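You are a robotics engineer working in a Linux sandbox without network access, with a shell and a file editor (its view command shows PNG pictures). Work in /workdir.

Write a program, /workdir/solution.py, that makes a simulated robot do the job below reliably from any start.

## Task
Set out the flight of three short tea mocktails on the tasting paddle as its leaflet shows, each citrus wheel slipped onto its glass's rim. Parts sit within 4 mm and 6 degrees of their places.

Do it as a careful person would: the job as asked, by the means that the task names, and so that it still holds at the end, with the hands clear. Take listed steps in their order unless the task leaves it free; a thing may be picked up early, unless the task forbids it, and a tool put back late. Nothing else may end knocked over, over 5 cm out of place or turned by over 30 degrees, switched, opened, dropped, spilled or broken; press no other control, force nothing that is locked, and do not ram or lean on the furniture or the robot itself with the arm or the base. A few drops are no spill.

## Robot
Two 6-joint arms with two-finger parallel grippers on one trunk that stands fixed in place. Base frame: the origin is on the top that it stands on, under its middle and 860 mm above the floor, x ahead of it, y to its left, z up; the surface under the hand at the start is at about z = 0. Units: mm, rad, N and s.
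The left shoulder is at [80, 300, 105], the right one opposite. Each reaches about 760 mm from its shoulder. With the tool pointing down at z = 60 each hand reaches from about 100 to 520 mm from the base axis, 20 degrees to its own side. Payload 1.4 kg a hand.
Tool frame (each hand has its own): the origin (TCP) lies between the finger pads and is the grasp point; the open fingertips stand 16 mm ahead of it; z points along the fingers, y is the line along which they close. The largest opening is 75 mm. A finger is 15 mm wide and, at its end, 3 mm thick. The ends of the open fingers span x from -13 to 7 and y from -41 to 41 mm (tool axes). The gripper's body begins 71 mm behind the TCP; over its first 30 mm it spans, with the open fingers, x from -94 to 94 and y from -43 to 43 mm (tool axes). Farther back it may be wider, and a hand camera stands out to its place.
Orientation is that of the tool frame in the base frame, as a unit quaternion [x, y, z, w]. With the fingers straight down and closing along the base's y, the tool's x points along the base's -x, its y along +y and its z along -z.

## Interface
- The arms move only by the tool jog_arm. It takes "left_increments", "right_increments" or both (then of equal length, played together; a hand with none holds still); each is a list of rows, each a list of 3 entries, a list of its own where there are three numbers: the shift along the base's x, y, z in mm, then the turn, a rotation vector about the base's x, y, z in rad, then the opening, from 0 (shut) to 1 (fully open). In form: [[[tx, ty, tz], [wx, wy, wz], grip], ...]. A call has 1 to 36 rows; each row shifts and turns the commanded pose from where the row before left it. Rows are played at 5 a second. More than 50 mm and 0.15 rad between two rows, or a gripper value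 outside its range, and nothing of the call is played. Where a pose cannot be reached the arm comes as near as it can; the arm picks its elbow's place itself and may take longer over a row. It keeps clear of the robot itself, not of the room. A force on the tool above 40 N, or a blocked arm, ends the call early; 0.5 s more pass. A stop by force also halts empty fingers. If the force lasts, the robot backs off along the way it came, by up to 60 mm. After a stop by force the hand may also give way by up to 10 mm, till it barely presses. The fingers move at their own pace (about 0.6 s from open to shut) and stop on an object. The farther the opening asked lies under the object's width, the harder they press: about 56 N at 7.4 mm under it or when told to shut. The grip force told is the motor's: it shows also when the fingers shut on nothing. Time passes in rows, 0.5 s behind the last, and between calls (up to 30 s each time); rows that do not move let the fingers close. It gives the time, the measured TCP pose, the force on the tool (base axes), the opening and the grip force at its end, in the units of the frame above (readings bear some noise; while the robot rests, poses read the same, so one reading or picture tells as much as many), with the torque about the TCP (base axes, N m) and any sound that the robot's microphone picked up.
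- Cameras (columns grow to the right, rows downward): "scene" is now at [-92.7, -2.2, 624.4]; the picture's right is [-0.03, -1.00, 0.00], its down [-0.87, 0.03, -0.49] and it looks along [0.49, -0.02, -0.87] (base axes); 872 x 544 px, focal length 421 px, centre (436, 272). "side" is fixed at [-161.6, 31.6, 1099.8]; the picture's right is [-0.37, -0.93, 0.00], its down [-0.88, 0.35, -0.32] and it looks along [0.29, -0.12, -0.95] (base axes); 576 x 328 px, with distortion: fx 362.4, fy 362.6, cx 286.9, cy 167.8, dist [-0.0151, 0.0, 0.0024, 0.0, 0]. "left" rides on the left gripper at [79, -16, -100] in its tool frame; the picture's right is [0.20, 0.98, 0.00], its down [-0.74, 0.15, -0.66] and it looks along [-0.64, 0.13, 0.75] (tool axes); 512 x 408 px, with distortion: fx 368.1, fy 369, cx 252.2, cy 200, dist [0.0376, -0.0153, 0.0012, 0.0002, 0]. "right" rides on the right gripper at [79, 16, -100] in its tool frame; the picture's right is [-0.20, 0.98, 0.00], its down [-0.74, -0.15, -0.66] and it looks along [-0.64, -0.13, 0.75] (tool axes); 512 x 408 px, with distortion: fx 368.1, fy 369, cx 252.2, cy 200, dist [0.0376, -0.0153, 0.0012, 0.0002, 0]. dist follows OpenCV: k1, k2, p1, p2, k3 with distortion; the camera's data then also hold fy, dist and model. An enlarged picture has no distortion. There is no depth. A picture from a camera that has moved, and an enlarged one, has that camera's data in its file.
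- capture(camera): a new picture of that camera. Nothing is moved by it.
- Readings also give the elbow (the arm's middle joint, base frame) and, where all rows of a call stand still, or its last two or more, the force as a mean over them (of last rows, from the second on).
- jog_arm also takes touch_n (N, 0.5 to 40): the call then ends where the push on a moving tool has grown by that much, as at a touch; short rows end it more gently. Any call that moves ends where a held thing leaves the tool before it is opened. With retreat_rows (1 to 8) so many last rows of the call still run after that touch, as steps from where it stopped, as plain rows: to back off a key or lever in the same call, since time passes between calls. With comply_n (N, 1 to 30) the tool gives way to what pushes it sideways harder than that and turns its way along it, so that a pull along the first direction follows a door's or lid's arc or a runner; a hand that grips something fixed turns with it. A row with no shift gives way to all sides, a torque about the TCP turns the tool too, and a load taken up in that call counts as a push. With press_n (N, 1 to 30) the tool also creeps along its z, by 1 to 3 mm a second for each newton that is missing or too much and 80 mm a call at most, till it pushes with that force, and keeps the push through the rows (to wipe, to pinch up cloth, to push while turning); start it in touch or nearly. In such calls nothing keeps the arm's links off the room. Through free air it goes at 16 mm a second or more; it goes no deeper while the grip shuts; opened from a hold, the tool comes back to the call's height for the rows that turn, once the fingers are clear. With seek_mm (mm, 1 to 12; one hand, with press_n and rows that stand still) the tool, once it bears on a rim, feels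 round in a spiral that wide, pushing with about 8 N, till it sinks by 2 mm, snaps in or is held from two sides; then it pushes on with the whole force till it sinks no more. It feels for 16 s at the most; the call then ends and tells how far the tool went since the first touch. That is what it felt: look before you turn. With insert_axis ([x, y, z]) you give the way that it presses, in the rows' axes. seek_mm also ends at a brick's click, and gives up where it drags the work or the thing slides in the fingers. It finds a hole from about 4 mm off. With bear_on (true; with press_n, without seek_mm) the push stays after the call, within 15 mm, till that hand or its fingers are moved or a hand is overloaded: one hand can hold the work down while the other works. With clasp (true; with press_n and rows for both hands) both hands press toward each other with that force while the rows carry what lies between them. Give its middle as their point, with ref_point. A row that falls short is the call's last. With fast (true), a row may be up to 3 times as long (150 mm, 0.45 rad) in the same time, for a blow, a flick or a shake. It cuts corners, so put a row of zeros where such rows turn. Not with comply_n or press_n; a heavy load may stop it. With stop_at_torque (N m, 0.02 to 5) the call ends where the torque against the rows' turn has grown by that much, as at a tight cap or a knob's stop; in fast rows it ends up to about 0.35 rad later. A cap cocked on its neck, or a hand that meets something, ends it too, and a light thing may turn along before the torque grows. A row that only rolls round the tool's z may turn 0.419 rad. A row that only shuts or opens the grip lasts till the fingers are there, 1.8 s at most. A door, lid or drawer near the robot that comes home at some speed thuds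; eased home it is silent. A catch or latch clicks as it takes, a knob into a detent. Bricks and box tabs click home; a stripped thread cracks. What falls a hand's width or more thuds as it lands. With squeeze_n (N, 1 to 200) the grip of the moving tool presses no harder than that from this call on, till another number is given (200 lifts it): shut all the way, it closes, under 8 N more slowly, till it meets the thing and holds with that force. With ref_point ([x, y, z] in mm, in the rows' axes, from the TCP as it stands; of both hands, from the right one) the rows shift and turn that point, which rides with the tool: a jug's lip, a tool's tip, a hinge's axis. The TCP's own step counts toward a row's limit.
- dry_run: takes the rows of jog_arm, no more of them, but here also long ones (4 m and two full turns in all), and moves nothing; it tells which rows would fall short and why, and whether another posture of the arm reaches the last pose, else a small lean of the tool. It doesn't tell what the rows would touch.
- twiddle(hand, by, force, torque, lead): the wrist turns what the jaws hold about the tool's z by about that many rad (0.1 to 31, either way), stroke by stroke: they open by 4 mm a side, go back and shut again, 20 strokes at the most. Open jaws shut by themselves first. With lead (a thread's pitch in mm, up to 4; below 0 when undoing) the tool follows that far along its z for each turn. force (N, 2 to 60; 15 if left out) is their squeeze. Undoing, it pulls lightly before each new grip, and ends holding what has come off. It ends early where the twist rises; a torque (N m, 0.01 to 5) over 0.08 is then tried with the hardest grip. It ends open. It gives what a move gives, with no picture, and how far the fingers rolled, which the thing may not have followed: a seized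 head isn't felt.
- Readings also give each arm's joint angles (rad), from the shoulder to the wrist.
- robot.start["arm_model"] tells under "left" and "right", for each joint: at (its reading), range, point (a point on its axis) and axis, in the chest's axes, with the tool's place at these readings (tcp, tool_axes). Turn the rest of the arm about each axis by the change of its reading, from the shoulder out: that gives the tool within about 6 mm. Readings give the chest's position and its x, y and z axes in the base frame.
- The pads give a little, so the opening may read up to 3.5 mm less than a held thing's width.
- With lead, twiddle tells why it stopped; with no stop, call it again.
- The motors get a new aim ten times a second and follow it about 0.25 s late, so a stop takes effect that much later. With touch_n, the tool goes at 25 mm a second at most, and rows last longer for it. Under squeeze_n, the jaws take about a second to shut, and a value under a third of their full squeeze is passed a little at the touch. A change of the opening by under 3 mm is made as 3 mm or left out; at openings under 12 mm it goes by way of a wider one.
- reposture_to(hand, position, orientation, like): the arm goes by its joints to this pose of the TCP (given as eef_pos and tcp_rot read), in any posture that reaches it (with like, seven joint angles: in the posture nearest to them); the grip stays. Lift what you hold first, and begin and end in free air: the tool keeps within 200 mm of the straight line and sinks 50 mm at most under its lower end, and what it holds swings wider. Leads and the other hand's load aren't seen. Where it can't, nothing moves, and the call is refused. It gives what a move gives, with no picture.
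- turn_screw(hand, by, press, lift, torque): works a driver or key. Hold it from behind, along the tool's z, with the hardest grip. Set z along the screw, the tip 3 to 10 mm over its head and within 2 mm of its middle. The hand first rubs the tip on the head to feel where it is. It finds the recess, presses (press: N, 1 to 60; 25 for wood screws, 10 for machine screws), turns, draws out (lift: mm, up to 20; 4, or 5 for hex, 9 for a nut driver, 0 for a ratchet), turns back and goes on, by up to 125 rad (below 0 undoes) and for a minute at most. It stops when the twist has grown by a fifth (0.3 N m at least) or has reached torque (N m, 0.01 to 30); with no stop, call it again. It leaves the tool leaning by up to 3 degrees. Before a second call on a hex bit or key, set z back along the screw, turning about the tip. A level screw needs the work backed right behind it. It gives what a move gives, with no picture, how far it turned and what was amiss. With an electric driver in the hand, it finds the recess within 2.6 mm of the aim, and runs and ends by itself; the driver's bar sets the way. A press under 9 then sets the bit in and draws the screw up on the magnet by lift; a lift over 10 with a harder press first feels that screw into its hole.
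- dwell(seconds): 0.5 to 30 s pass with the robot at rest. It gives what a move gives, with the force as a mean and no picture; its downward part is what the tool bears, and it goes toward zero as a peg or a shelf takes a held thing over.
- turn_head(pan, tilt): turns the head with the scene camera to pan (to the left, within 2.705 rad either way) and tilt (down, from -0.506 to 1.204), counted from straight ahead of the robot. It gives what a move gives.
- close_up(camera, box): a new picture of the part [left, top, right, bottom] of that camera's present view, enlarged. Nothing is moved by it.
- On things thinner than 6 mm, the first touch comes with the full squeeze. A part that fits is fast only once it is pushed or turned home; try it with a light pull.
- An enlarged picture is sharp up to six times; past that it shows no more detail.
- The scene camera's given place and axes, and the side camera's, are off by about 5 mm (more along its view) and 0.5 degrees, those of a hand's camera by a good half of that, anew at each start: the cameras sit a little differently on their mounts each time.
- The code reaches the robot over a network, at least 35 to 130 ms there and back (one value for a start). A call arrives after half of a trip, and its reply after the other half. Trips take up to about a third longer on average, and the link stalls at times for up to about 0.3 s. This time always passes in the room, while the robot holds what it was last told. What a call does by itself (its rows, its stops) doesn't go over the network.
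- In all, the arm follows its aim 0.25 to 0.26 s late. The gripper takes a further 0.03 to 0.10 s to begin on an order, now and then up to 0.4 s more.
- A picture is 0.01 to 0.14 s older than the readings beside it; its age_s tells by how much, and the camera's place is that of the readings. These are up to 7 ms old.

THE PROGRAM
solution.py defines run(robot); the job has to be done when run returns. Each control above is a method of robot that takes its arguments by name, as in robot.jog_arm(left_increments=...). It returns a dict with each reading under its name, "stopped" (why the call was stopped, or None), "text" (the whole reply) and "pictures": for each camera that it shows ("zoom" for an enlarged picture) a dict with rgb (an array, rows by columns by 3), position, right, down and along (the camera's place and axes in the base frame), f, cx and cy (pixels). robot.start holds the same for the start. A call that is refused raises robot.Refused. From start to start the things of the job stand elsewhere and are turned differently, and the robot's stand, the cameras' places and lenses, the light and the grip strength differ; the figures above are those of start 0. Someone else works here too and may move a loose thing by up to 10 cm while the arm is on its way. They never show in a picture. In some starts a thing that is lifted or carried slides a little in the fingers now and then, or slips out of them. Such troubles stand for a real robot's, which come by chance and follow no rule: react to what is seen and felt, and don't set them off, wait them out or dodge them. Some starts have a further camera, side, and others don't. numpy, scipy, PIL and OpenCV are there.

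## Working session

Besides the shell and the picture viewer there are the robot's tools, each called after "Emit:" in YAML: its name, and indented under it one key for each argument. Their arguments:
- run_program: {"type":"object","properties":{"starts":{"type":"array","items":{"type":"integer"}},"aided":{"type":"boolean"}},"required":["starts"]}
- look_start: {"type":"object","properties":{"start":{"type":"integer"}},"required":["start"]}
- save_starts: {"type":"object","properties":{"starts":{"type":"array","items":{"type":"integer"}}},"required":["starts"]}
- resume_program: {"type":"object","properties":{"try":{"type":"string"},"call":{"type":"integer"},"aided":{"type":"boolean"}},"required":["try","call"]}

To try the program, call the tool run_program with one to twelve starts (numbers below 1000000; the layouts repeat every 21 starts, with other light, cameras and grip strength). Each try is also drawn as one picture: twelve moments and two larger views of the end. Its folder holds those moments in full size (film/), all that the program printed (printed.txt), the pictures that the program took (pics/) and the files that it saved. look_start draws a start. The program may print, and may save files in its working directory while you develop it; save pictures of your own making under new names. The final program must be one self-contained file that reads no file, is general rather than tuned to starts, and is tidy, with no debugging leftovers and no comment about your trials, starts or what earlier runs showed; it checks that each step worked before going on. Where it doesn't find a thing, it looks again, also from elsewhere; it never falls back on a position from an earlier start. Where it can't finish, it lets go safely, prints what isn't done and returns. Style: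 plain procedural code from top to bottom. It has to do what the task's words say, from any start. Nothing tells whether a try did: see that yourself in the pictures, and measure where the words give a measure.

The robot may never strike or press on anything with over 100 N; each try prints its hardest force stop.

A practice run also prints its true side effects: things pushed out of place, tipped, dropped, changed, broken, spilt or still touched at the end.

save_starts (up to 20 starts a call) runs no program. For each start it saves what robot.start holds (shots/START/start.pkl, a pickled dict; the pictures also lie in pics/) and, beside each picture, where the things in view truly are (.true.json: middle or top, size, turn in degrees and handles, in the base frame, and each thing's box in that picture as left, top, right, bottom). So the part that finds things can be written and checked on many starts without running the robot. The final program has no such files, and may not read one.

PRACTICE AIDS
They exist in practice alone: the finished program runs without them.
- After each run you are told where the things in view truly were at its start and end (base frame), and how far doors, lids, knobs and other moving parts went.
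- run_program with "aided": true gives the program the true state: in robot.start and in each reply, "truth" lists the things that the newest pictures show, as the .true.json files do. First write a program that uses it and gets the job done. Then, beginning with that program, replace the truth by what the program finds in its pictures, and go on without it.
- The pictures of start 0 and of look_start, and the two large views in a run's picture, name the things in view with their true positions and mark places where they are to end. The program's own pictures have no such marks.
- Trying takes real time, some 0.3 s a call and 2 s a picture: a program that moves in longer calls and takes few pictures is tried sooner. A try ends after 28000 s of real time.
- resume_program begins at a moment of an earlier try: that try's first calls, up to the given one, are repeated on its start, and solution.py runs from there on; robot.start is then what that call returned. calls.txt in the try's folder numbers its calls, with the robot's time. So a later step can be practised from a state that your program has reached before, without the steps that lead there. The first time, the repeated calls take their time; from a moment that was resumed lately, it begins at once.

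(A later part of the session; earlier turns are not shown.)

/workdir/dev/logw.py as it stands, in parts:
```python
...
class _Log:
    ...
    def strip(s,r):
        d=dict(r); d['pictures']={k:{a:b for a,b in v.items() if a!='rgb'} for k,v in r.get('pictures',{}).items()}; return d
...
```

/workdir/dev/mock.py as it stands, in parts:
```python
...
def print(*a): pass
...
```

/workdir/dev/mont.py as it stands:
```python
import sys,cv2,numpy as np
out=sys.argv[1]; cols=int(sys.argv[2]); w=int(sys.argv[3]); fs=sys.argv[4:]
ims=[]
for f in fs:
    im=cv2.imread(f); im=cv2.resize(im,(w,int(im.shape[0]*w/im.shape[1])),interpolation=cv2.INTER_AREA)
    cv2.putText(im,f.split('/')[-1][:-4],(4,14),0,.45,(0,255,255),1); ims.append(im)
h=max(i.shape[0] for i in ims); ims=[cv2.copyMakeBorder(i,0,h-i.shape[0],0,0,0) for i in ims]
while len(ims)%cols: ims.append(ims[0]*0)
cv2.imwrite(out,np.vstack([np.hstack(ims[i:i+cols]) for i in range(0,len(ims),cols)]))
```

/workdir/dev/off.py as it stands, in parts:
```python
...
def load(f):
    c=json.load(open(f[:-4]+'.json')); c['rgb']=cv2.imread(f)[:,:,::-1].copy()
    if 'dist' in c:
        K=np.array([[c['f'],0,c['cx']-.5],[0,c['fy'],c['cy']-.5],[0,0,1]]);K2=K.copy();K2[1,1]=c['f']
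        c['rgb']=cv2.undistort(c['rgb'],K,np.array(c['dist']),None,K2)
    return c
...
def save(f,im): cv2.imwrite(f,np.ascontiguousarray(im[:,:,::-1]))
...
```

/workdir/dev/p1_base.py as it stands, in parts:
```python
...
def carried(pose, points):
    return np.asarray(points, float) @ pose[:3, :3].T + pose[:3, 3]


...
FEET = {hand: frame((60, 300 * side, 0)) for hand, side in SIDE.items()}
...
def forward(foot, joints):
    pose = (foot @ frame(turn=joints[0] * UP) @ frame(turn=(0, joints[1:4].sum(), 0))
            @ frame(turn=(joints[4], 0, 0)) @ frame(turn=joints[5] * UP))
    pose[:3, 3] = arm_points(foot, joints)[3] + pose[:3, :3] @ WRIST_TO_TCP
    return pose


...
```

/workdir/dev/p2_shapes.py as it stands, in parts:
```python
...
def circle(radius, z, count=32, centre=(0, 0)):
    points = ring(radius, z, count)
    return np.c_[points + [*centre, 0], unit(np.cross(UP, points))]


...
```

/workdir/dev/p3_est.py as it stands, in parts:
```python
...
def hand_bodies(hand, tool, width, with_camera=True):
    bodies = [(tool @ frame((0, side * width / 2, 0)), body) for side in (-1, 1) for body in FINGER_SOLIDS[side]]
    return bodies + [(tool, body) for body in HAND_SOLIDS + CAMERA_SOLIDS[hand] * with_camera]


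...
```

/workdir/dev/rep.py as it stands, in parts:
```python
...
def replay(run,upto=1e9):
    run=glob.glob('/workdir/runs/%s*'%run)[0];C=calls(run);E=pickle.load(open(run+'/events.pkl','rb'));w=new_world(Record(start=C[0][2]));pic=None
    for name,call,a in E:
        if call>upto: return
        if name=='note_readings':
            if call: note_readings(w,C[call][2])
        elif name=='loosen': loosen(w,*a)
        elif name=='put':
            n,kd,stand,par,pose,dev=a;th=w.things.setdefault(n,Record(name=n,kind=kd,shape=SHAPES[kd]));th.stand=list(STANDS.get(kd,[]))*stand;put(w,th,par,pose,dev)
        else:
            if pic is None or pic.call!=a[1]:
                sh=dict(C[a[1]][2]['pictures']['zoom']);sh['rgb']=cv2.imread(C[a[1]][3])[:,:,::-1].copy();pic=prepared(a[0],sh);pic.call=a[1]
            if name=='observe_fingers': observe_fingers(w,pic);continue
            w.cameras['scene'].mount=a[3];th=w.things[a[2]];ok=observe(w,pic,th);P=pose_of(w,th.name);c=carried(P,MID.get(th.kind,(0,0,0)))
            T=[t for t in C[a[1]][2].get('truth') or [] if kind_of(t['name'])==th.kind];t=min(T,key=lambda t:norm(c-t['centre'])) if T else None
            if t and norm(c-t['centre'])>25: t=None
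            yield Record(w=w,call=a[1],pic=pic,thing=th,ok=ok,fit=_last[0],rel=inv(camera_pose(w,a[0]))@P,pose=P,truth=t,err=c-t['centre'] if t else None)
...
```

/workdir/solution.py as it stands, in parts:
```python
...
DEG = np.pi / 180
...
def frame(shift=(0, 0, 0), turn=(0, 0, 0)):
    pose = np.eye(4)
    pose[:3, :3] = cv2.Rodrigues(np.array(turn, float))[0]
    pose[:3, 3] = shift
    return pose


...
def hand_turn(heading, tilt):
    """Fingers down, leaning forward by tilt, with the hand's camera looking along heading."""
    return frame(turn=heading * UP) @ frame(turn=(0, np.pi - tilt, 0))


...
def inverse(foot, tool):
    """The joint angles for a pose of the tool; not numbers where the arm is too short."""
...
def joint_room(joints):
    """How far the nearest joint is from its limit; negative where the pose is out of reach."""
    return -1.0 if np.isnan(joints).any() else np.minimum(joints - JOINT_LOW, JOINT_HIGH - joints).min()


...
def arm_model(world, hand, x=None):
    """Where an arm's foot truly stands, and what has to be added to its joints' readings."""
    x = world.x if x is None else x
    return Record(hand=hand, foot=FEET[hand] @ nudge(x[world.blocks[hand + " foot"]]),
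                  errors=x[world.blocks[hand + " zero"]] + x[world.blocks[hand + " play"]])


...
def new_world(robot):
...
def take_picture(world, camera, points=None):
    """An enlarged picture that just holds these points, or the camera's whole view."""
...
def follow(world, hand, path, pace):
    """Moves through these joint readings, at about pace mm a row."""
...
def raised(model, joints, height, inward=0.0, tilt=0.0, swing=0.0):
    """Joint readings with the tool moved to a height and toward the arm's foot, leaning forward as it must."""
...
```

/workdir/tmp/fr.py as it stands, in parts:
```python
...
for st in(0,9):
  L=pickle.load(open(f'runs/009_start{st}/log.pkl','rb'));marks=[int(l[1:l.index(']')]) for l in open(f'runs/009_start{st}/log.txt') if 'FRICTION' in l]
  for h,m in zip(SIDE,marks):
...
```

View /workdir/tmp/a.png

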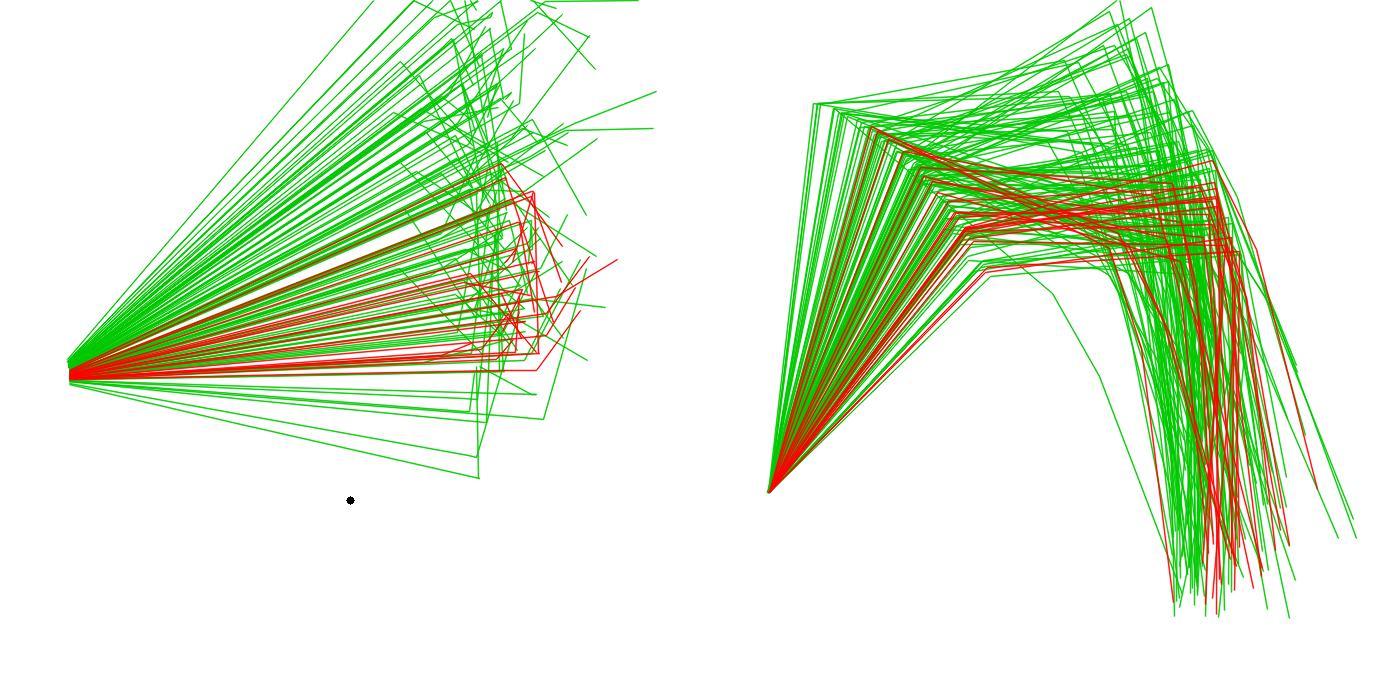

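```bash
cd /workdir; cat > tmp/p3.py <<'EOF'
exec(open('/workdir/dev/off.py').read());import re
O,qr=pickle.load(open('runs/016_start7/probe.pkl','rb'));F=FEET['left']
pts=lambda q:np.vstack([carried(p,b.skin) for p,b in hand_bodies('left',forward(F,q),60)])
good=[];bad=[]
for k,Q,r in O:
    m=re.search(r'\(row (\d+): ([^;]*); short by ([\d.]+)',r['text'])
    if m:
        if k==0 and 'body' in m[2]: bad.append(pts(Q[int(m[1])]))
        good.append(pts(Q[int(m[1])-1]))
    else: good.append(pts(Q[-1]))
good=[g*(1,1,1) for g in good]
res=[]
for x0 in (50,60,70):
  for z0 in (0,10,25):
    for y1 in (-240,-220,-200,-180):
      d=lambda P:norm(np.c_[P[:,0]-x0,np.maximum(-abs(P[:,1])-y1,0),P[:,2]-z0],axis=1).min()
      g=np.sort([d(P) for P in good]);b=np.sort([d(P) for P in bad]);res.append((b[-1]-g[0],x0,z0,y1,g[:4].round(),b[[0,-3,-2,-1]].round()))
for r in sorted(res,key=lambda r:r[0])[:5]: print(r)
im=np.full((640,1280,3),255,'u1');G=np.vstack(good);G[:,1]=-abs(G[:,1])
for k,(a,b) in enumerate(((0,35),(35,70),(70,105),(105,140))):
    for p in G[(G[:,2]>a)&(G[:,2]<b)]:
        u,v=int(-p[1]*1.5)+640*(k%2),int(260-p[0]*1.2)+320*(k//2)
        if -p[1]<420 and -50<p[0]<215: im[v,u]=(0,120,0)
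    cv2.circle(im,(450+640*(k%2),188+320*(k//2)),4,(255,0,0),-1)
save('tmp/a.png',im)
EOF
export OMP_NUM_THREADS=1; python3 tmp/p3.py
```

```text
(np.float64(27.566835492880827), 50, 10, -200, array([36., 38., 42., 43.]), array([28., 57., 59., 63.]))
(np.float64(28.548695285136446), 50, 0, -200, array([42., 43., 45., 47.]), array([35., 62., 66., 71.]))
(np.float64(29.197264935682337), 50, 25, -200, array([26., 31., 32., 32.]), array([18., 48., 54., 55.]))
(np.float64(30.96108230503897), 60, 0, -200, array([33., 39., 44., 45.]), array([32., 63., 64., 64.]))
(np.float64(31.379362782461822), 60, 10, -200, array([29., 31., 40., 42.]), array([25., 54., 56., 60.]))
```

```bash
cd /workdir; cat > dev/brief.py <<'EOF'
"brief.py run: one line per part"
import sys,glob,re
for run in sys.argv[1:]:
  for d in sorted(glob.glob('/workdir/runs/%s*'%run)):
    print('#',d[-12:]);cur=None;last='';line=''
    for l in open(d+'/log.txt'):
        l=re.sub(r'\s+',' ',l.strip()).replace('[ ','[').replace(' ]',']')
        m=re.search(r'== (\w+ \w+) (.*)',l)
        if m: print(line);cur=m[1];line=l.replace('== ','');continue
        if cur and ' '+cur+' ' in ' '+l and 'err' in l: last=l[l.index('err')+4:]+' '+re.search(r'(NO )?\d\.\d\d(?=/)',l)[0]
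        if ' down ' in l: line+=' | pre '+last
        if ' seat ' in l: line+=' | seat '+l[l.index('seat')+5:]+' '+last
        if ' left [' in l and 'travel' not in l: line+=' | left '+last
        if 'Trouble' in l or '!!' in l or 'Error' in l: line+='\n     '+l[:150]+'\n     '
    print(line)
EOF
python3 dev/brief.py 015_start0; python3 - <<'EOF'
import pickle
L=pickle.load(open('/workdir/runs/015_start0/log.pkl','rb'))
T=[l[2]['truth'] for l in L if l[2].get('truth')][-1]
print([(t['name'],t['centre'],t['yaw'],t['tilt'],t['size']) for t in T if 'wheel' in t['name'] or 'card' in t['name']])
print([(i,l[1]['camera'][0]) for i,l in enumerate(L) if i and l[2].get('pictures') and (i>940 or 625<i<715)])
EOF
```

```text
# s/015_start0

[25] red flask 0 left 1.4 tilt 0 | pre [0. -0.2 0.3] tilt 0/0.4 0.46 | seat [0.5 0.9 0.7] [-0.7 0.2 0.2] tilt 0/1.2 0.42 | left [-0.4 0.1 -0.6] tilt 0/0.6 0.42
[91] yellow flask 1 right 0.1 tilt 10 | pre [-0.1 -0.2 0.6] tilt 2/0.6 0.44 | seat [-0.2 0.8 2.] [-0.2 -0.2 0.5] tilt 1/0.6 NO 0.22 | left [0.1 0.6 -0.7] tilt 0/0.3 0.38
[158] green flask 2 right 0.1 tilt 10 | pre [1.1 -0. -0.5] tilt 1/0.4 0.45 | seat [-0. 0.3 0.1] [0.8 -0.3 -0.4] tilt 1/1.1 0.33 | left [1.4 0.4 -1.3] tilt 0/0.2 0.34
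[222] glass 2 2 left 0.6 tilt 20 | pre [-0.5 0.2 0.9] tilt 1/0.7 0.34 | seat [-0.5 -0.4 0.6] [-1.3 0.6 0.5] tilt 1/0.8 0.49 | left [-1.3 -0.3 0.6] tilt 0/0.1 0.49
[285] glass 1 1 left 0.7 tilt 10 | pre [0.8 -0.2 0.7] tilt 1/0.2 0.44 | seat [0.2 0.5 0.7] [-0. 0.4 0.7] tilt 1/0.2 0.45 | left [0.5 -0.1 -0.3] tilt 0/0.8 0.48
[347] glass 3 0 left 0.4 tilt 10 | pre [0.3 -0.2 0.4] tilt 0/0.1 0.41 | seat [-0.1 0. -0.] [-0.3 -0.3 -0.] tilt 0/0.4 0.37 | left [-1.3 -0.4 0.4] tilt 0/0.4 0.46
[411] ball 3 2 right 19.9 tilt 5 | pre [-0. -0.1 0.7] tilt 11/14.2 0.78 | seat [-0. 0.2 8.3] [-0.5 -0.3 0.3] tilt 12/14.7 0.70 | left [-0.7 -0.1 -1.] tilt 12/0.1 0.33
[484] ball 1 1 left 19.7 tilt 10 | pre [-0.3 -0. 0.8] tilt 25/15.2 0.66 | seat [-0.4 0. 7.3] [-0.6 0.3 0.3] tilt 25/17.0 0.83 | left [-0.7 0.4 -0.9] tilt 25/0.0 0.40
[557] ball 2 0 left 19.7 tilt 5 | pre [-0.4 -0.3 0.9] tilt 10/15.0 0.82 | seat [-0.2 -0.8 9.] [-0.4 -0.3 1.] tilt 10/15.0 0.82 | left [-0.2 -0.4 -0.3] tilt 10/0.1 0.47
[627] orange wheel 0 right 7.6 tilt 30 | pre [-0.7 0.5 1.4] tilt 0/0.6 0.40 | seat [-0.2 -0.4 0.7] [-1. -0.1 1.7] tilt 6/1.9 0.38 | left [-0.1 -0.6 -0.1] tilt 6/0.9 0.36
[712] lemon wheel 1 right 6.0 tilt 10 | pre [-0.5 0.5 0.3] tilt 2/0.5 0.42 | seat [-0. 0.6 8.9] [-1.1 -0. 0.9] tilt 1/2.2 0.44 | left [-0.6 0.5 0.6] tilt 18/0.6 0.52
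[783] lime wheel 2 right 6.2 tilt 10 | pre [0.9 0.1 0.3] tilt 1/0.3 0.44 | seat [-1.8 0.1 -0.] [0.5 -0.4 0.9] tilt 6/0.7 0.48 | left [-0.1 0. 0.8] tilt 7/3.3 0.40
[857] red card 0 left 9.9 tilt 41 | pre [-0.8 -0.3 0.3] tilt 4/4.6 0.51 | seat [1. 0.8 2.2] [-0.1 0.1 0.1] tilt 4/4.8 0.55 | left [-0. 0.7 -2.7] tilt 5/1.7 0.60
[933] green card 2 right 8.9 tilt 34 | pre [-0.6 0.6 0.9] tilt 4/3.7 0.66 | seat [-0.9 1.1 1.5] [0.6 0.2 -0.5] tilt 3/3.8 0.66 | left [-0.5 0.2 -1.2] tilt 4/2.3 0.64
[1005] yellow card 1 right 12.4 tilt 27 | pre [-0.3 -0.3 0.8] tilt 4/4.1 0.49 | seat [-0.8 1.2 1.6] [0. 0.1 -0.5] tilt 4/4.3 0.72 | left [1. 0.2 -1.9] tilt 0/1.1 0.64
[('orange wheel', [317.0, 96.0, 98.0], -92.0, 6, [42.0, 6.0, 41.0]), ('red name card', [272.0, 122.0, 28.0], -92.0, 6, [56.0, 2.0, 40.0]), ('lemon wheel', [316.0, -6.0, 98.0], -92.0, 13, [42.0, 6.0, 41.0]), ('yellow name card', [270.0, 24.0, 28.0], -92.0, 0, [56.0, 2.0, 40.0]), ('lime wheel', [311.0, -104.0, 98.0], -91.0, 7, [42.0, 6.0, 41.0]), ('green name card', [265.0, -76.0, 28.0], -92.0, 4, [56.0, 2.0, 40.0])]
[(626, 'l'), (627, 's'), (632, 'r'), (634, 'r'), (642, 'r'), (659, 'r'), (662, 'r'), (663, 's'), (672, 'r'), (673, 's'), (679, 'r'), (680, 's'), (700, 'r'), (701, 's'), (711, 'r'), (712, 's'), (941, 'r'), (950, 'r'), (964, 'r'), (967, 'r'), (968, 's'), (977, 'r'), (978, 's'), (992, 'r'), (993, 's'), (1004, 'r'), (1005, 's'), (1008, 'r'), (1010, 'r'), (1019, 'r'), (1034, 'r'), (1037, 'r'), (1038, 's'), (1049, 'r'), (1050, 's'), (1064, 'r'), (1065, 's'), (1076, 'r'), (1077, 's'), (1080, 's')]
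```

```bash
cd /workdir; ls runs/002_start0/pics runs/003_start14/pics | grep png | tr '\n' ' '; cat dev/exp1.py | head -30; cat dev/exp2.py | head -30
```

```text
000_left.png 000_right.png 000_scene.png 000_side.png 002_scene.png 003_zoom.png 004_zoom.png 005_zoom.png 006_zoom.png 007_zoom.png 000_left.png 000_right.png 000_scene.png 000_side.png def pose(r,h): return np.array(r[h+'_eef_pos']),Rot.from_quat(r[h+'_tcp_rot']).as_matrix()
def run(robot):
    r=robot.start
    cmd={h:pose(r,h) for h in('left','right')}
    def go(h,p,R,g):
        p0,R0=cmd[h]; dp=np.array(p)-p0; w=vr(R@R0.T)
        n=int(max(np.linalg.norm(dp)/25,np.linalg.norm(w)/.12))+1
        r=robot.jog_arm(**{h+'_increments':[[list(dp/n),list(w/n),g]]*n})
        cmd[h]=(np.array(p,float),R); pm,Rm=pose(r,h)
        print(h,r['t'],r['stopped'],'err',(pm-p).round(1),np.degrees(vr(Rm@R.T)).round(1),r[h+'_ft_force'],r[h+'_joint angles'],list(r.get('pictures',{})))
        return r
    def zoom(p,half=110):
        c=robot.capture(camera='scene')['pictures']['scene']
        v=np.array(p)-c['position']; z=v@c['along']; u=c['cx']+c['f']*(v@c['right'])/z; w=c['cy']+c['f']*(v@c['down'])/z
        hh=half*c['f']/z
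        robot.close_up(camera='scene',box=[int(u-1.6*hh),int(w-hh),int(u+1.6*hh),int(w+hh)])
    r=go('right',[350,-300,160],ori(0,5),1); print(r['text'])
    for i in range(3): go('right',[350,-300,160],ori(0,5),1)
    go('right',[250,-50,160],ori(50,5),1)
    go('right',[250,-50,160],ori(0,0),1); zoom([250,-50,210])
    go('right',[250,-50,160],ori(90,0),1); zoom([250,-50,210])
    go('right',[250,0,260],ori(90,90),1); zoom([250,-50,260])
    go('right',[250,0,260],ori(90,90),0); go('right',[250,0,260],ori(90,90),0);zoom([250,-50,260])
    R=ori(90,90)@rv([0,0,1.0]); go('right',[250,0,260],R,0);zoom([250,-50,260])
    R=ori(90,90)@rv([0,0,-.75]); go('right',[250,0,260],R,0);zoom([250,-50,260])
    robot.capture(camera='right')
    R=ori(90,90)@rv([0,0,-.75]); go('right',[250,0,260],R,1);go('right',[250,0,260],R,1);zoom([250,-50,260])
def run(robot):
    x=X(robot); T={t['name']:np.array(t['centre']) for t in robot.start['truth']}
    def park(h):
        sg=1 if h=='left' else -1
        for az in(0,45,90,125):
            a=np.radians(az*sg); x.go(h,[60+260*np.cos(a),300*sg+260*np.sin(a),230],ori(az*sg,25),1)
    def unpark(h):
        sg=1 if h=='left' else -1
        for az in(90,45,0):
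            a=np.radians(az*sg); x.go(h,[60+260*np.cos(a),300*sg+260*np.sin(a),230],ori(az*sg,25),1)
    park('left');park('right')
    robot.turn_head(pan=0,tilt=1.1); x.scene()
    P=T['tasting paddle']
    x.zoom(P,125); x.zoom(P+[0,90,0],75); x.zoom(P+[0,-90,0],75)
    x.zoom(T['lime wheel'],85); x.zoom(T['red name card'],75); x.zoom(T['small tulip glass'],70); x.zoom(T['red mocktail flask'],70)
    rng=np.random.default_rng(1)
    for h in('right','left'):
        sg=1 if h=='left' else -1
        unpark(h); n=0
        while n<16:
            p=np.array([rng.uniform(P[0]-60,P[0]+40),rng.uniform(P[1]-90,P[1]+110),rng.uniform(130,170)])
            az=np.degrees(np.arctan2(p[1]-300*sg,p[0]-60)); hd=az+rng.uniform(-50,50); R=ori(hd,rng.uniform(-5,25),rng.uniform(-10,10))
            if not x.arm[h].ik(p,R,m=.05)[1]: continue
            c=p+R@[79,-16*sg,-100]; al=R@[-.64,.13*sg,.75]; hit=c+al*(18-c[2])/al[2]
            if np.abs(hit[0]-P[0])>130 or abs(hit[1]-P[1]-30)>190: continue
            x.go(h,p,R,1); robot.capture(camera=h); n+=1
        x.go(h,[320,300*sg,230],ori(0,25),1)
```

```bash
cd /workdir; python3 dev/mont.py tmp/a.png 2 780 runs/002_start0/pics/00[3-7]_zoom.png
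```

```text
(no output)
```

View /workdir/tmp/a.png

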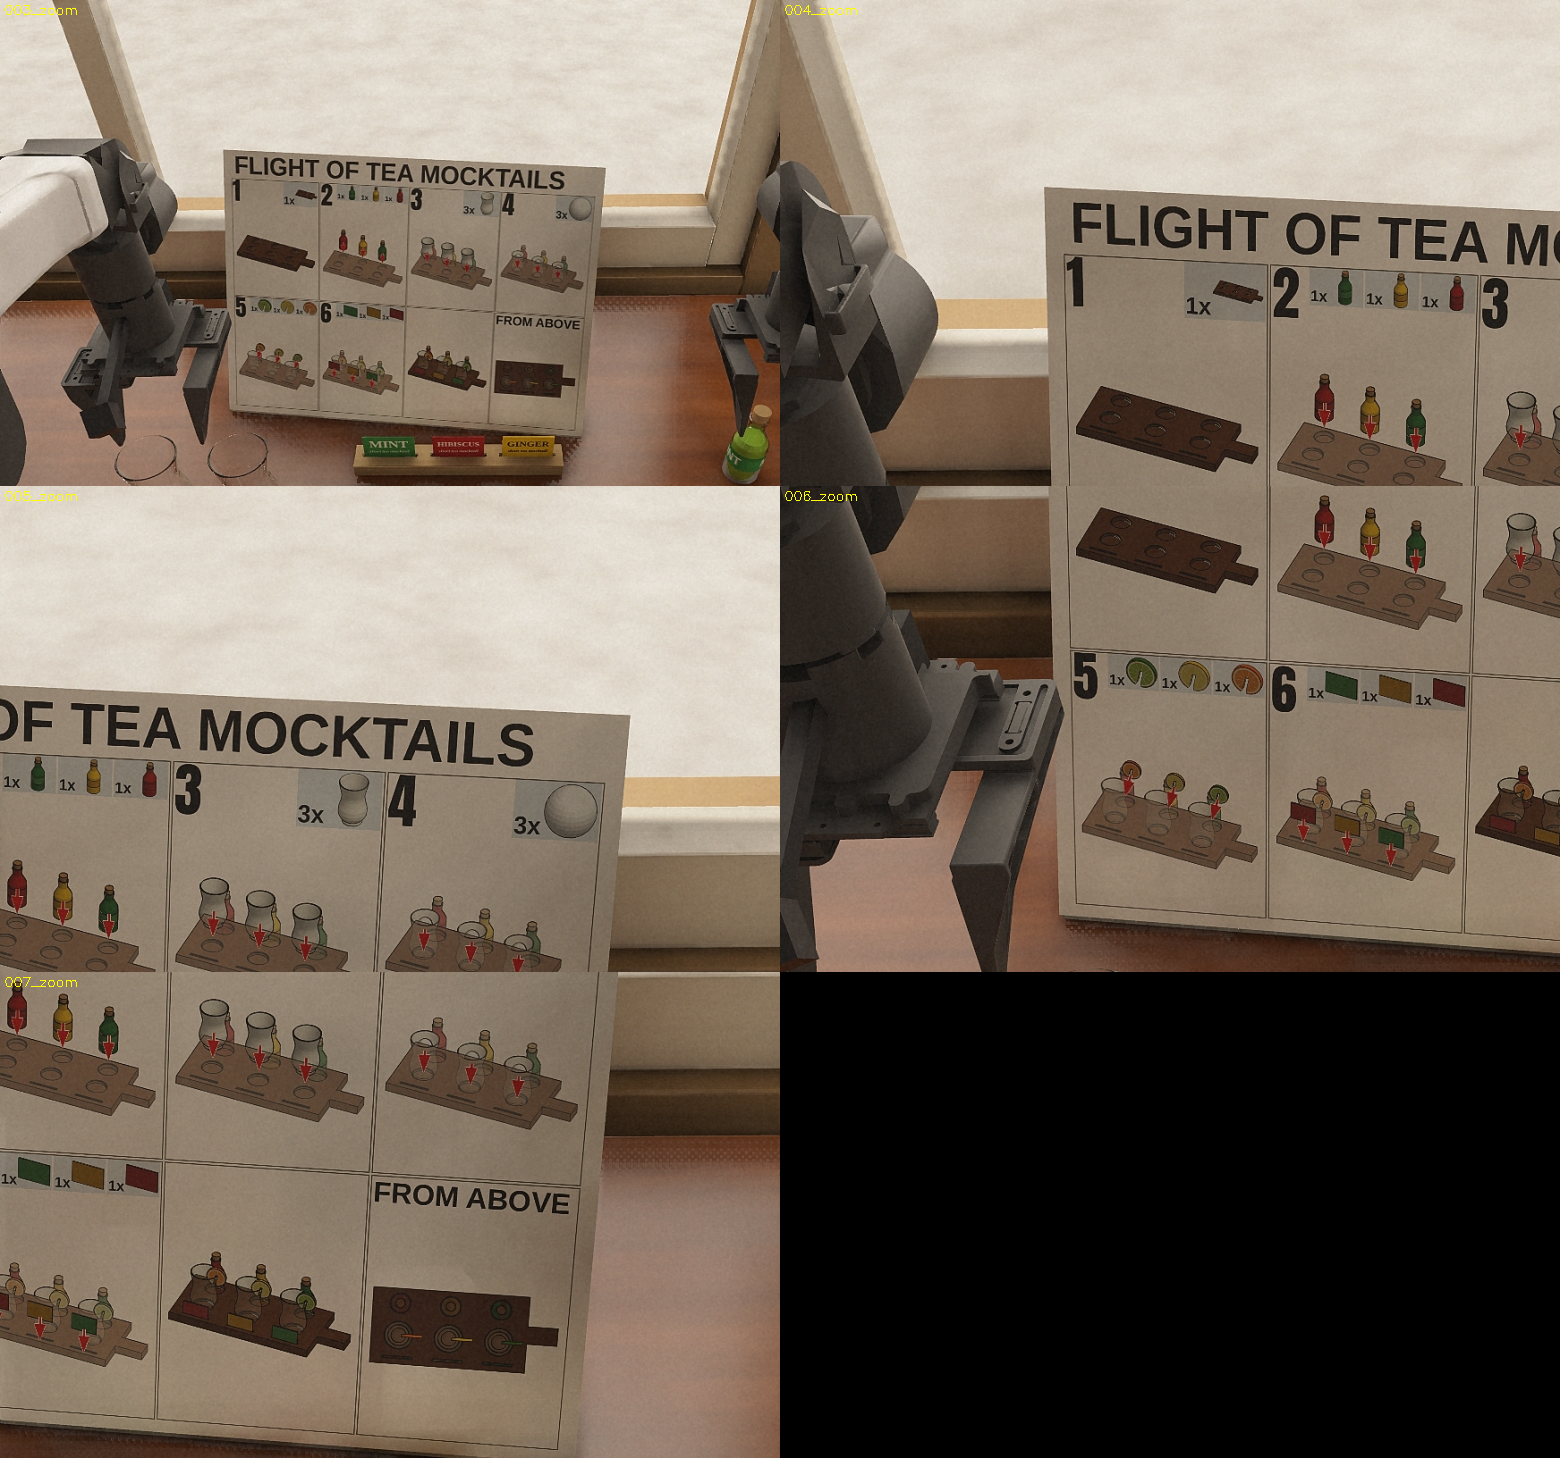

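```bash
cd /workdir; cat > dev/e9.py <<'EOF'

def run(robot):
    w=new_world(robot)
    q=inverse(FEET['right'],frame((385,-10,225))@hand_turn(0,15*DEG))
    follow(w,'right',[raised(arm_model(w,'right'),w.arms['right'].joints,225,20),q],28.)
    robot.capture(camera='right')
    for y in (200,95,-5,-105):
        for z in (65,):
            take_picture(w,'right',[(560,y-38,z-30),(590,y+38,z+30)])
EOF
cat dev/p[0-9]_*.py dev/e9.py > solution.py; python3 - <<'EOF'
import pickle
L=pickle.load(open('/workdir/runs/015_start0/log.pkl','rb'))
print([(i,l[1]['camera'][0]) for i,l in enumerate(L) if i and l[2].get('pictures') and (857<i<940)])
EOF
python3 dev/ov.py 015_start0 4 390 941n 950n 964n 967n 1010n 1019n 1034n 1037n
```

```text
[(863, 'l'), (865, 'l'), (873, 'l'), (889, 'l'), (892, 'l'), (893, 's'), (905, 'l'), (906, 's'), (919, 'l'), (920, 's'), (932, 'l'), (933, 's'), (939, 'r')]
```

View /workdir/tmp/a.png

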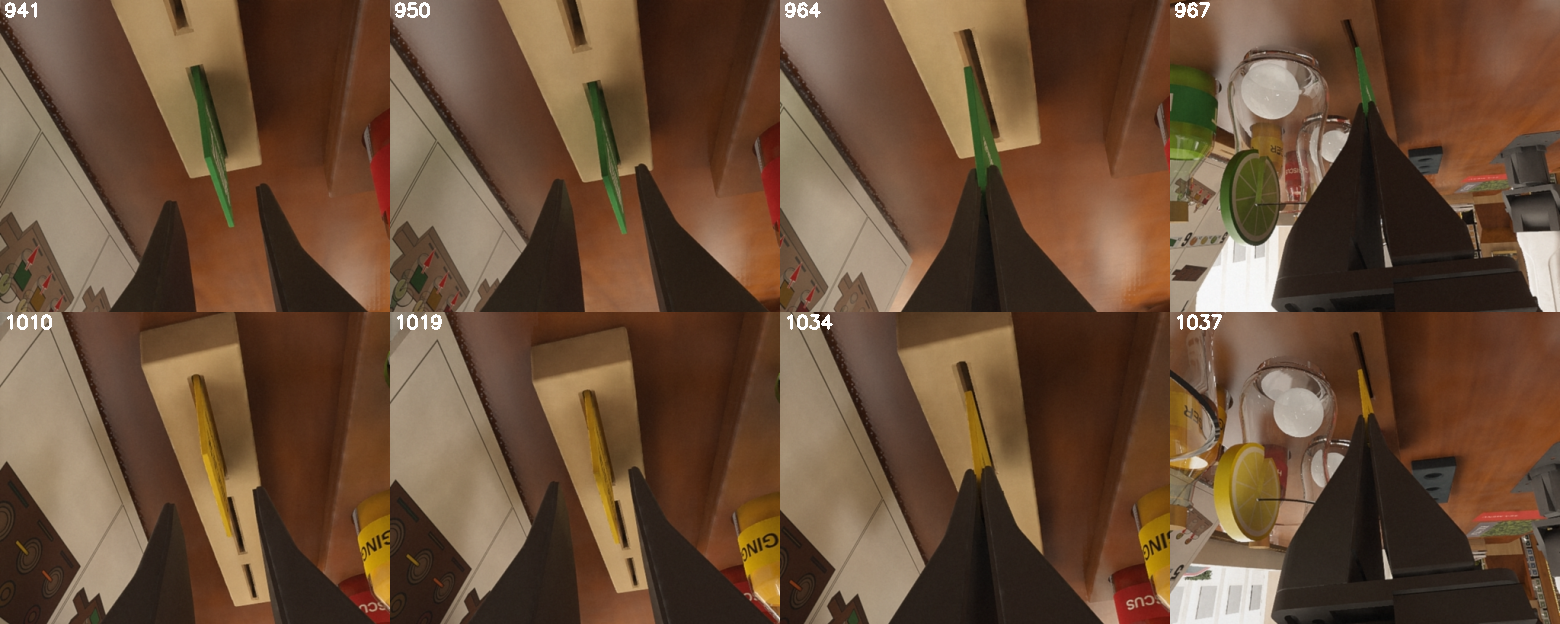

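Emit:
run_program:
  starts: [0]
  aided: true

```text
start 0: the program crashed; ended at 0 s after 0 calls; force stops 0; side effects: none; picture: runs/017_start0/film.png
truly, at the start (base frame, mm): tasting paddle middle [332.0, -9.0, 9.0], turned -92.0 degrees; small tulip glass middle [400.0, 229.0, 45.0], turned -12.0 degrees; ice ball middle [319.0, 243.0, 15.0], turned 102.0 degrees; orange wheel middle [335.0, -280.0, 27.0], turned -88.0 degrees; red mocktail flask middle [66.0, -104.0, 49.0], turned 22.0 degrees; red name card middle [460.0, 15.0, 26.0], turned -90.0 degrees; small tulip glass middle [317.0, 351.0, 45.0], turned -83.0 degrees; ice ball middle [382.0, 454.0, 15.0], turned -25.0 degrees; lemon wheel middle [219.0, -285.0, 27.0], turned -88.0 degrees; yellow mocktail flask middle [268.0, -449.0, 49.0], turned 3.0 degrees; yellow name card middle [459.0, -61.0, 26.0], turned -90.0 degrees; small tulip glass middle [398.0, 318.0, 45.0], turned -80.0 degrees; ice ball middle [107.0, 103.0, 15.0], turned 100.0 degrees; lime wheel middle [277.0, -283.0, 27.0], turned -88.0 degrees; green mocktail flask middle [446.0, -297.0, 49.0], turned 177.0 degrees; green name card middle [460.0, 91.0, 26.0], turned -90.0 degrees
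truly, at the end (base frame, mm): tasting paddle middle [332.0, -9.0, 9.0], turned -92.0 degrees; small tulip glass middle [400.0, 229.0, 45.0], turned -12.0 degrees; ice ball middle [319.0, 243.0, 15.0], turned 102.0 degrees; orange wheel middle [335.0, -280.0, 27.0], turned -88.0 degrees; red mocktail flask middle [66.0, -104.0, 49.0], turned 22.0 degrees; red name card middle [460.0, 15.0, 26.0], turned -90.0 degrees; small tulip glass middle [317.0, 351.0, 45.0], turned -83.0 degrees; ice ball middle [382.0, 454.0, 15.0], turned -25.0 degrees; lemon wheel middle [219.0, -285.0, 27.0], turned -88.0 degrees; yellow mocktail flask middle [268.0, -449.0, 49.0], turned 3.0 degrees; yellow name card middle [459.0, -61.0, 26.0], turned -90.0 degrees; small tulip glass middle [398.0, 318.0, 45.0], turned -80.0 degrees; ice ball middle [107.0, 103.0, 15.0], turned 100.0 degrees; lime wheel middle [277.0, -283.0, 27.0], turned -88.0 degrees; green mocktail flask middle [446.0, -297.0, 49.0], turned 177.0 degrees; green name card middle [460.0, 91.0, 26.0], turned -90.0 degrees
  r = _umath_linalg.det(a, signature=signature)
Traceback (most recent call last):
  File "solution.py", line 1130, in run
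    follow(w,'right',[raised(arm_model(w,'right'),w.arms['right'].joints,225,20),q],28.)
    ~~~~~~^^^^^^^^^^^^^^^^^^^^^^^^^^^^^^^^^^^^^^^^^^^^^^^^^^^^^^^^^^^^^^^^^^^^^^^^^^^^^^
  File "solution.py", line 716, in follow
    steps = steps_between([forward(FEET[hand], joints) for joints in np.linspace(start, end, 9)])
  File "solution.py", line 699, in steps_between
    return np.array([np.r_[b[:3, 3] - a[:3, 3], turn_of(b @ inv(a))] for a, b in zip(poses, poses[1:])])
                                                ~~~~~~~^^^^^^^^^^^^
  File "solution.py", line 39, in turn_of
    return Rotation.from_matrix(pose[:3, :3]).as_rotvec()
           ~~~~~~~~~~~~~~~~~~~~^^^^^^^^^^^^^^
  File "scipy/spatial/transform/_rotation.pyx", line 1159, in scipy.spatial.transform._rotation.Rotation.from_matrix
numpy.linalg.LinAlgError: SVD did not converge
```

```bash
cd /workdir; sed -i "s/q=inverse(FEET\['right'\],frame((385,-10,225))@hand_turn(0,15\*DEG))/q=inverse(FEET['right'],frame((370,-20,215))@hand_turn(.2,28*DEG))/" dev/e9.py; python3 - <<'EOF'
exec(open('/workdir/dev/off.py').read())
q=inverse(FEET['right'],frame((370,-20,215))@hand_turn(.2,28*DEG));print(q,joint_room(q))
EOF
cat dev/p[0-9]_*.py dev/e9.py > solution.py;python3 dev/ov.py 015_start0 4 390 863n 865n 873n 889n 892n 932n 939n 1004n
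```

```text
[0.79 0.41 0.98 1.33 0.26 0.53] 0.2016469754775143
```

View /workdir/tmp/a.png

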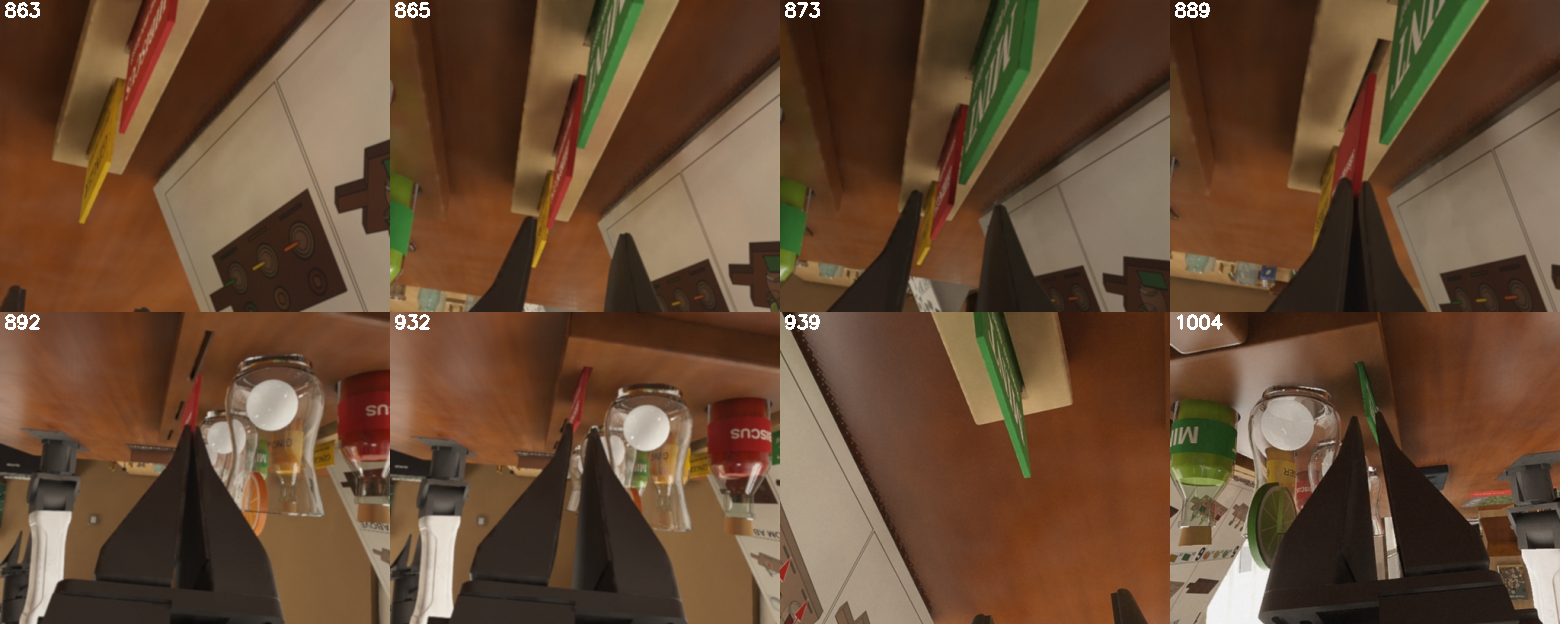

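Emit:
run_program:
  starts: [0]
  aided: true

```text
start 0: the program ran to its end; ended at 5 s after 6 calls; force stops 0; side effects: none; picture: runs/018_start0/film.png
truly, at the start (base frame, mm): tasting paddle middle [332.0, -9.0, 9.0], turned -92.0 degrees; small tulip glass middle [400.0, 229.0, 45.0], turned -12.0 degrees; ice ball middle [319.0, 243.0, 15.0], turned 102.0 degrees; orange wheel middle [335.0, -280.0, 27.0], turned -88.0 degrees; red mocktail flask middle [66.0, -104.0, 49.0], turned 22.0 degrees; red name card middle [460.0, 15.0, 26.0], turned -90.0 degrees; small tulip glass middle [317.0, 351.0, 45.0], turned -83.0 degrees; ice ball middle [382.0, 454.0, 15.0], turned -25.0 degrees; lemon wheel middle [219.0, -285.0, 27.0], turned -88.0 degrees; yellow mocktail flask middle [268.0, -449.0, 49.0], turned 3.0 degrees; yellow name card middle [459.0, -61.0, 26.0], turned -90.0 degrees; small tulip glass middle [398.0, 318.0, 45.0], turned -80.0 degrees; ice ball middle [107.0, 103.0, 15.0], turned 100.0 degrees; lime wheel middle [277.0, -283.0, 27.0], turned -88.0 degrees; green mocktail flask middle [446.0, -297.0, 49.0], turned 177.0 degrees; green name card middle [460.0, 91.0, 26.0], turned -90.0 degrees
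truly, at the end (base frame, mm): tasting paddle middle [332.0, -9.0, 9.0], turned -92.0 degrees; small tulip glass middle [400.0, 229.0, 45.0], turned -12.0 degrees; ice ball middle [319.0, 243.0, 15.0], turned 102.0 degrees; orange wheel middle [335.0, -280.0, 27.0], turned -88.0 degrees; red mocktail flask middle [66.0, -104.0, 49.0], turned 22.0 degrees; red name card middle [460.0, 15.0, 26.0], turned -90.0 degrees; small tulip glass middle [317.0, 351.0, 45.0], turned -83.0 degrees; ice ball middle [382.0, 454.0, 15.0], turned -25.0 degrees; lemon wheel middle [219.0, -285.0, 27.0], turned -88.0 degrees; yellow mocktail flask middle [268.0, -449.0, 49.0], turned 3.0 degrees; yellow name card middle [459.0, -61.0, 26.0], turned -90.0 degrees; small tulip glass middle [398.0, 318.0, 45.0], turned -80.0 degrees; ice ball middle [107.0, 103.0, 15.0], turned 100.0 degrees; lime wheel middle [277.0, -283.0, 27.0], turned -88.0 degrees; green mocktail flask middle [446.0, -297.0, 49.0], turned 177.0 degrees; green name card middle [460.0, 91.0, 26.0], turned -90.0 degrees
```

```bash
cd /workdir; python3 - <<'EOF'
import cv2,glob,numpy as np
fs=sorted(glob.glob('runs/018_start0/pics/00[1-9]*.png'));print(fs)
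ims=[cv2.imread(f)[::-1,::-1] for f in fs];ims+=[ims[0]*0]*(-len(ims)%3)
cv2.imwrite('tmp/a.png',np.vstack([np.hstack(ims[i:i+3]) for i in range(0,len(ims),3)]))
EOF
```

```text
['runs/018_start0/pics/002_right.png', 'runs/018_start0/pics/003_zoom.png', 'runs/018_start0/pics/004_zoom.png', 'runs/018_start0/pics/005_zoom.png', 'runs/018_start0/pics/006_zoom.png']Traceback (most recent call last):
  File "<stdin>", line 4, in <module>
    return _nx.concatenate(arrs, 1, dtype=dtype, casting=casting)
           ~~~~~~~~~~~~~~~^^^^^^^^^^^^^^^^^^^^^^^^^^^^^^^^^^^^^^^
ValueError: all the input array dimensions except for the concatenation axis must match exactly, but along dimension 0, the array at index 0 has size 408 and the array at index 1 has size 410
```

View /workdir/tmp/a.png

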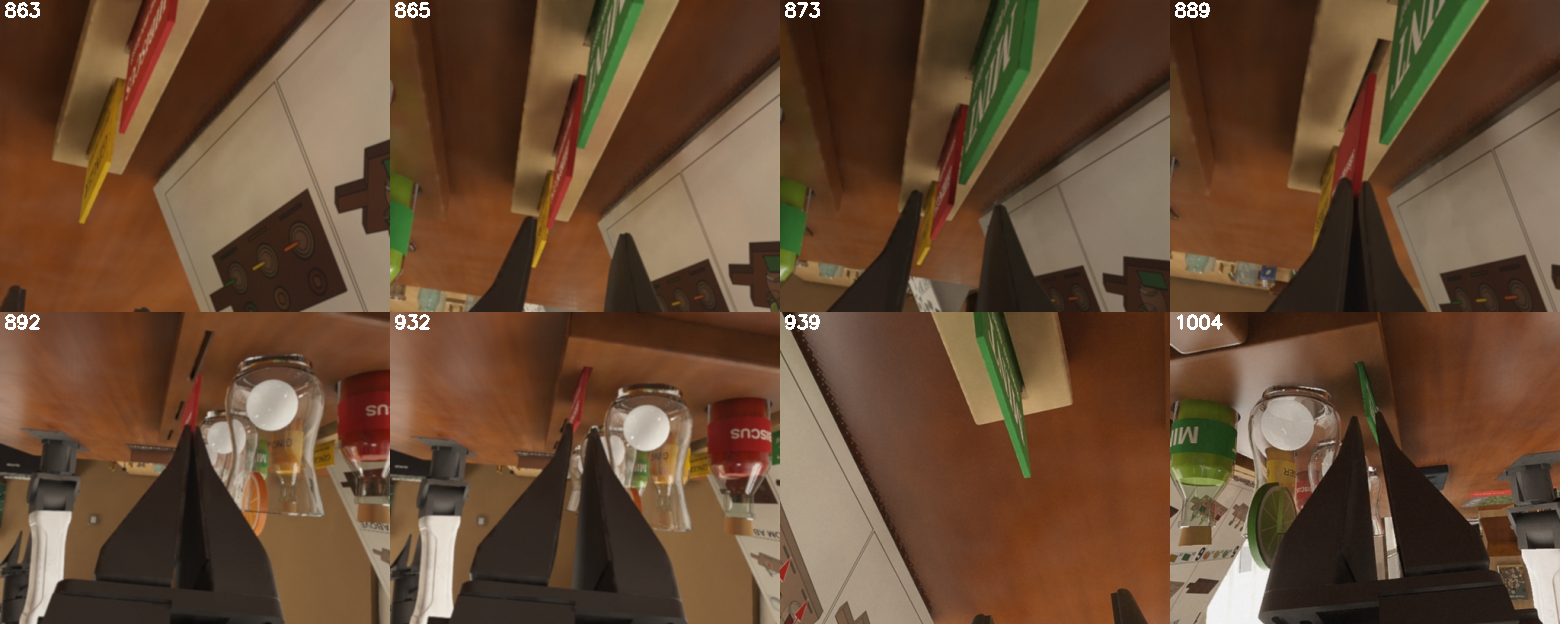

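```bash
cd /workdir; python3 - <<'EOF'
import cv2,glob,numpy as np
fs=sorted(glob.glob('runs/018_start0/pics/00[1-9]*.png'))
ims=[cv2.resize(cv2.imread(f)[::-1,::-1],(512,408)) for f in fs];ims+=[ims[0]*0]*(-len(ims)%3)
cv2.imwrite('tmp/a.png',np.vstack([np.hstack(ims[i:i+3]) for i in range(0,len(ims),3)]))
EOF
```

```text
(no output)
```

View /workdir/tmp/a.png

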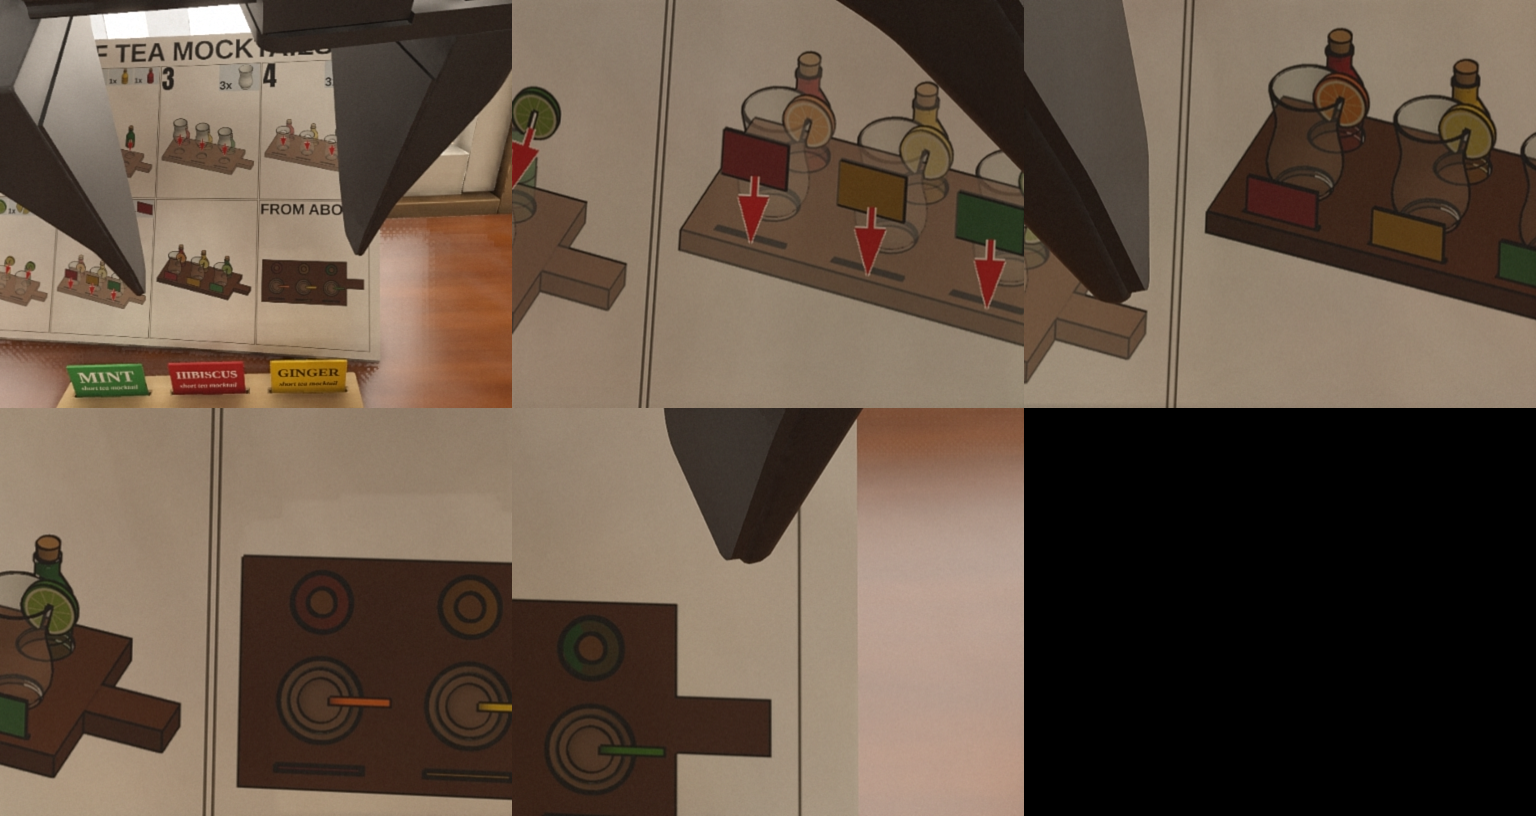

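```bash
cd /workdir; python3 - <<'EOF'
import cv2,glob,numpy as np
fs=sorted(glob.glob('runs/018_start0/pics/00[1-9]*.png'))
I=[cv2.resize(cv2.imread(f)[::-1,::-1],(512,408)) for f in fs]
c=lambda k,x,y:cv2.convertScaleAbs(cv2.resize(I[k][y:y+120,x:x+100],None,fx=5,fy=5,interpolation=cv2.INTER_CUBIC),alpha=1.7)
J=cv2.imread('runs/002_start0/pics/006_zoom.png');print(J.shape)
j=cv2.convertScaleAbs(cv2.resize(J[290:390,340:640],None,fx=5,fy=5,interpolation=cv2.INTER_CUBIC),alpha=1.5)
cv2.imwrite('tmp/a.png',np.vstack([np.hstack([c(1,0,80),c(2,260,50),c(3,0,150)]),j]))
EOF
```

```text
(544, 872, 3)
```

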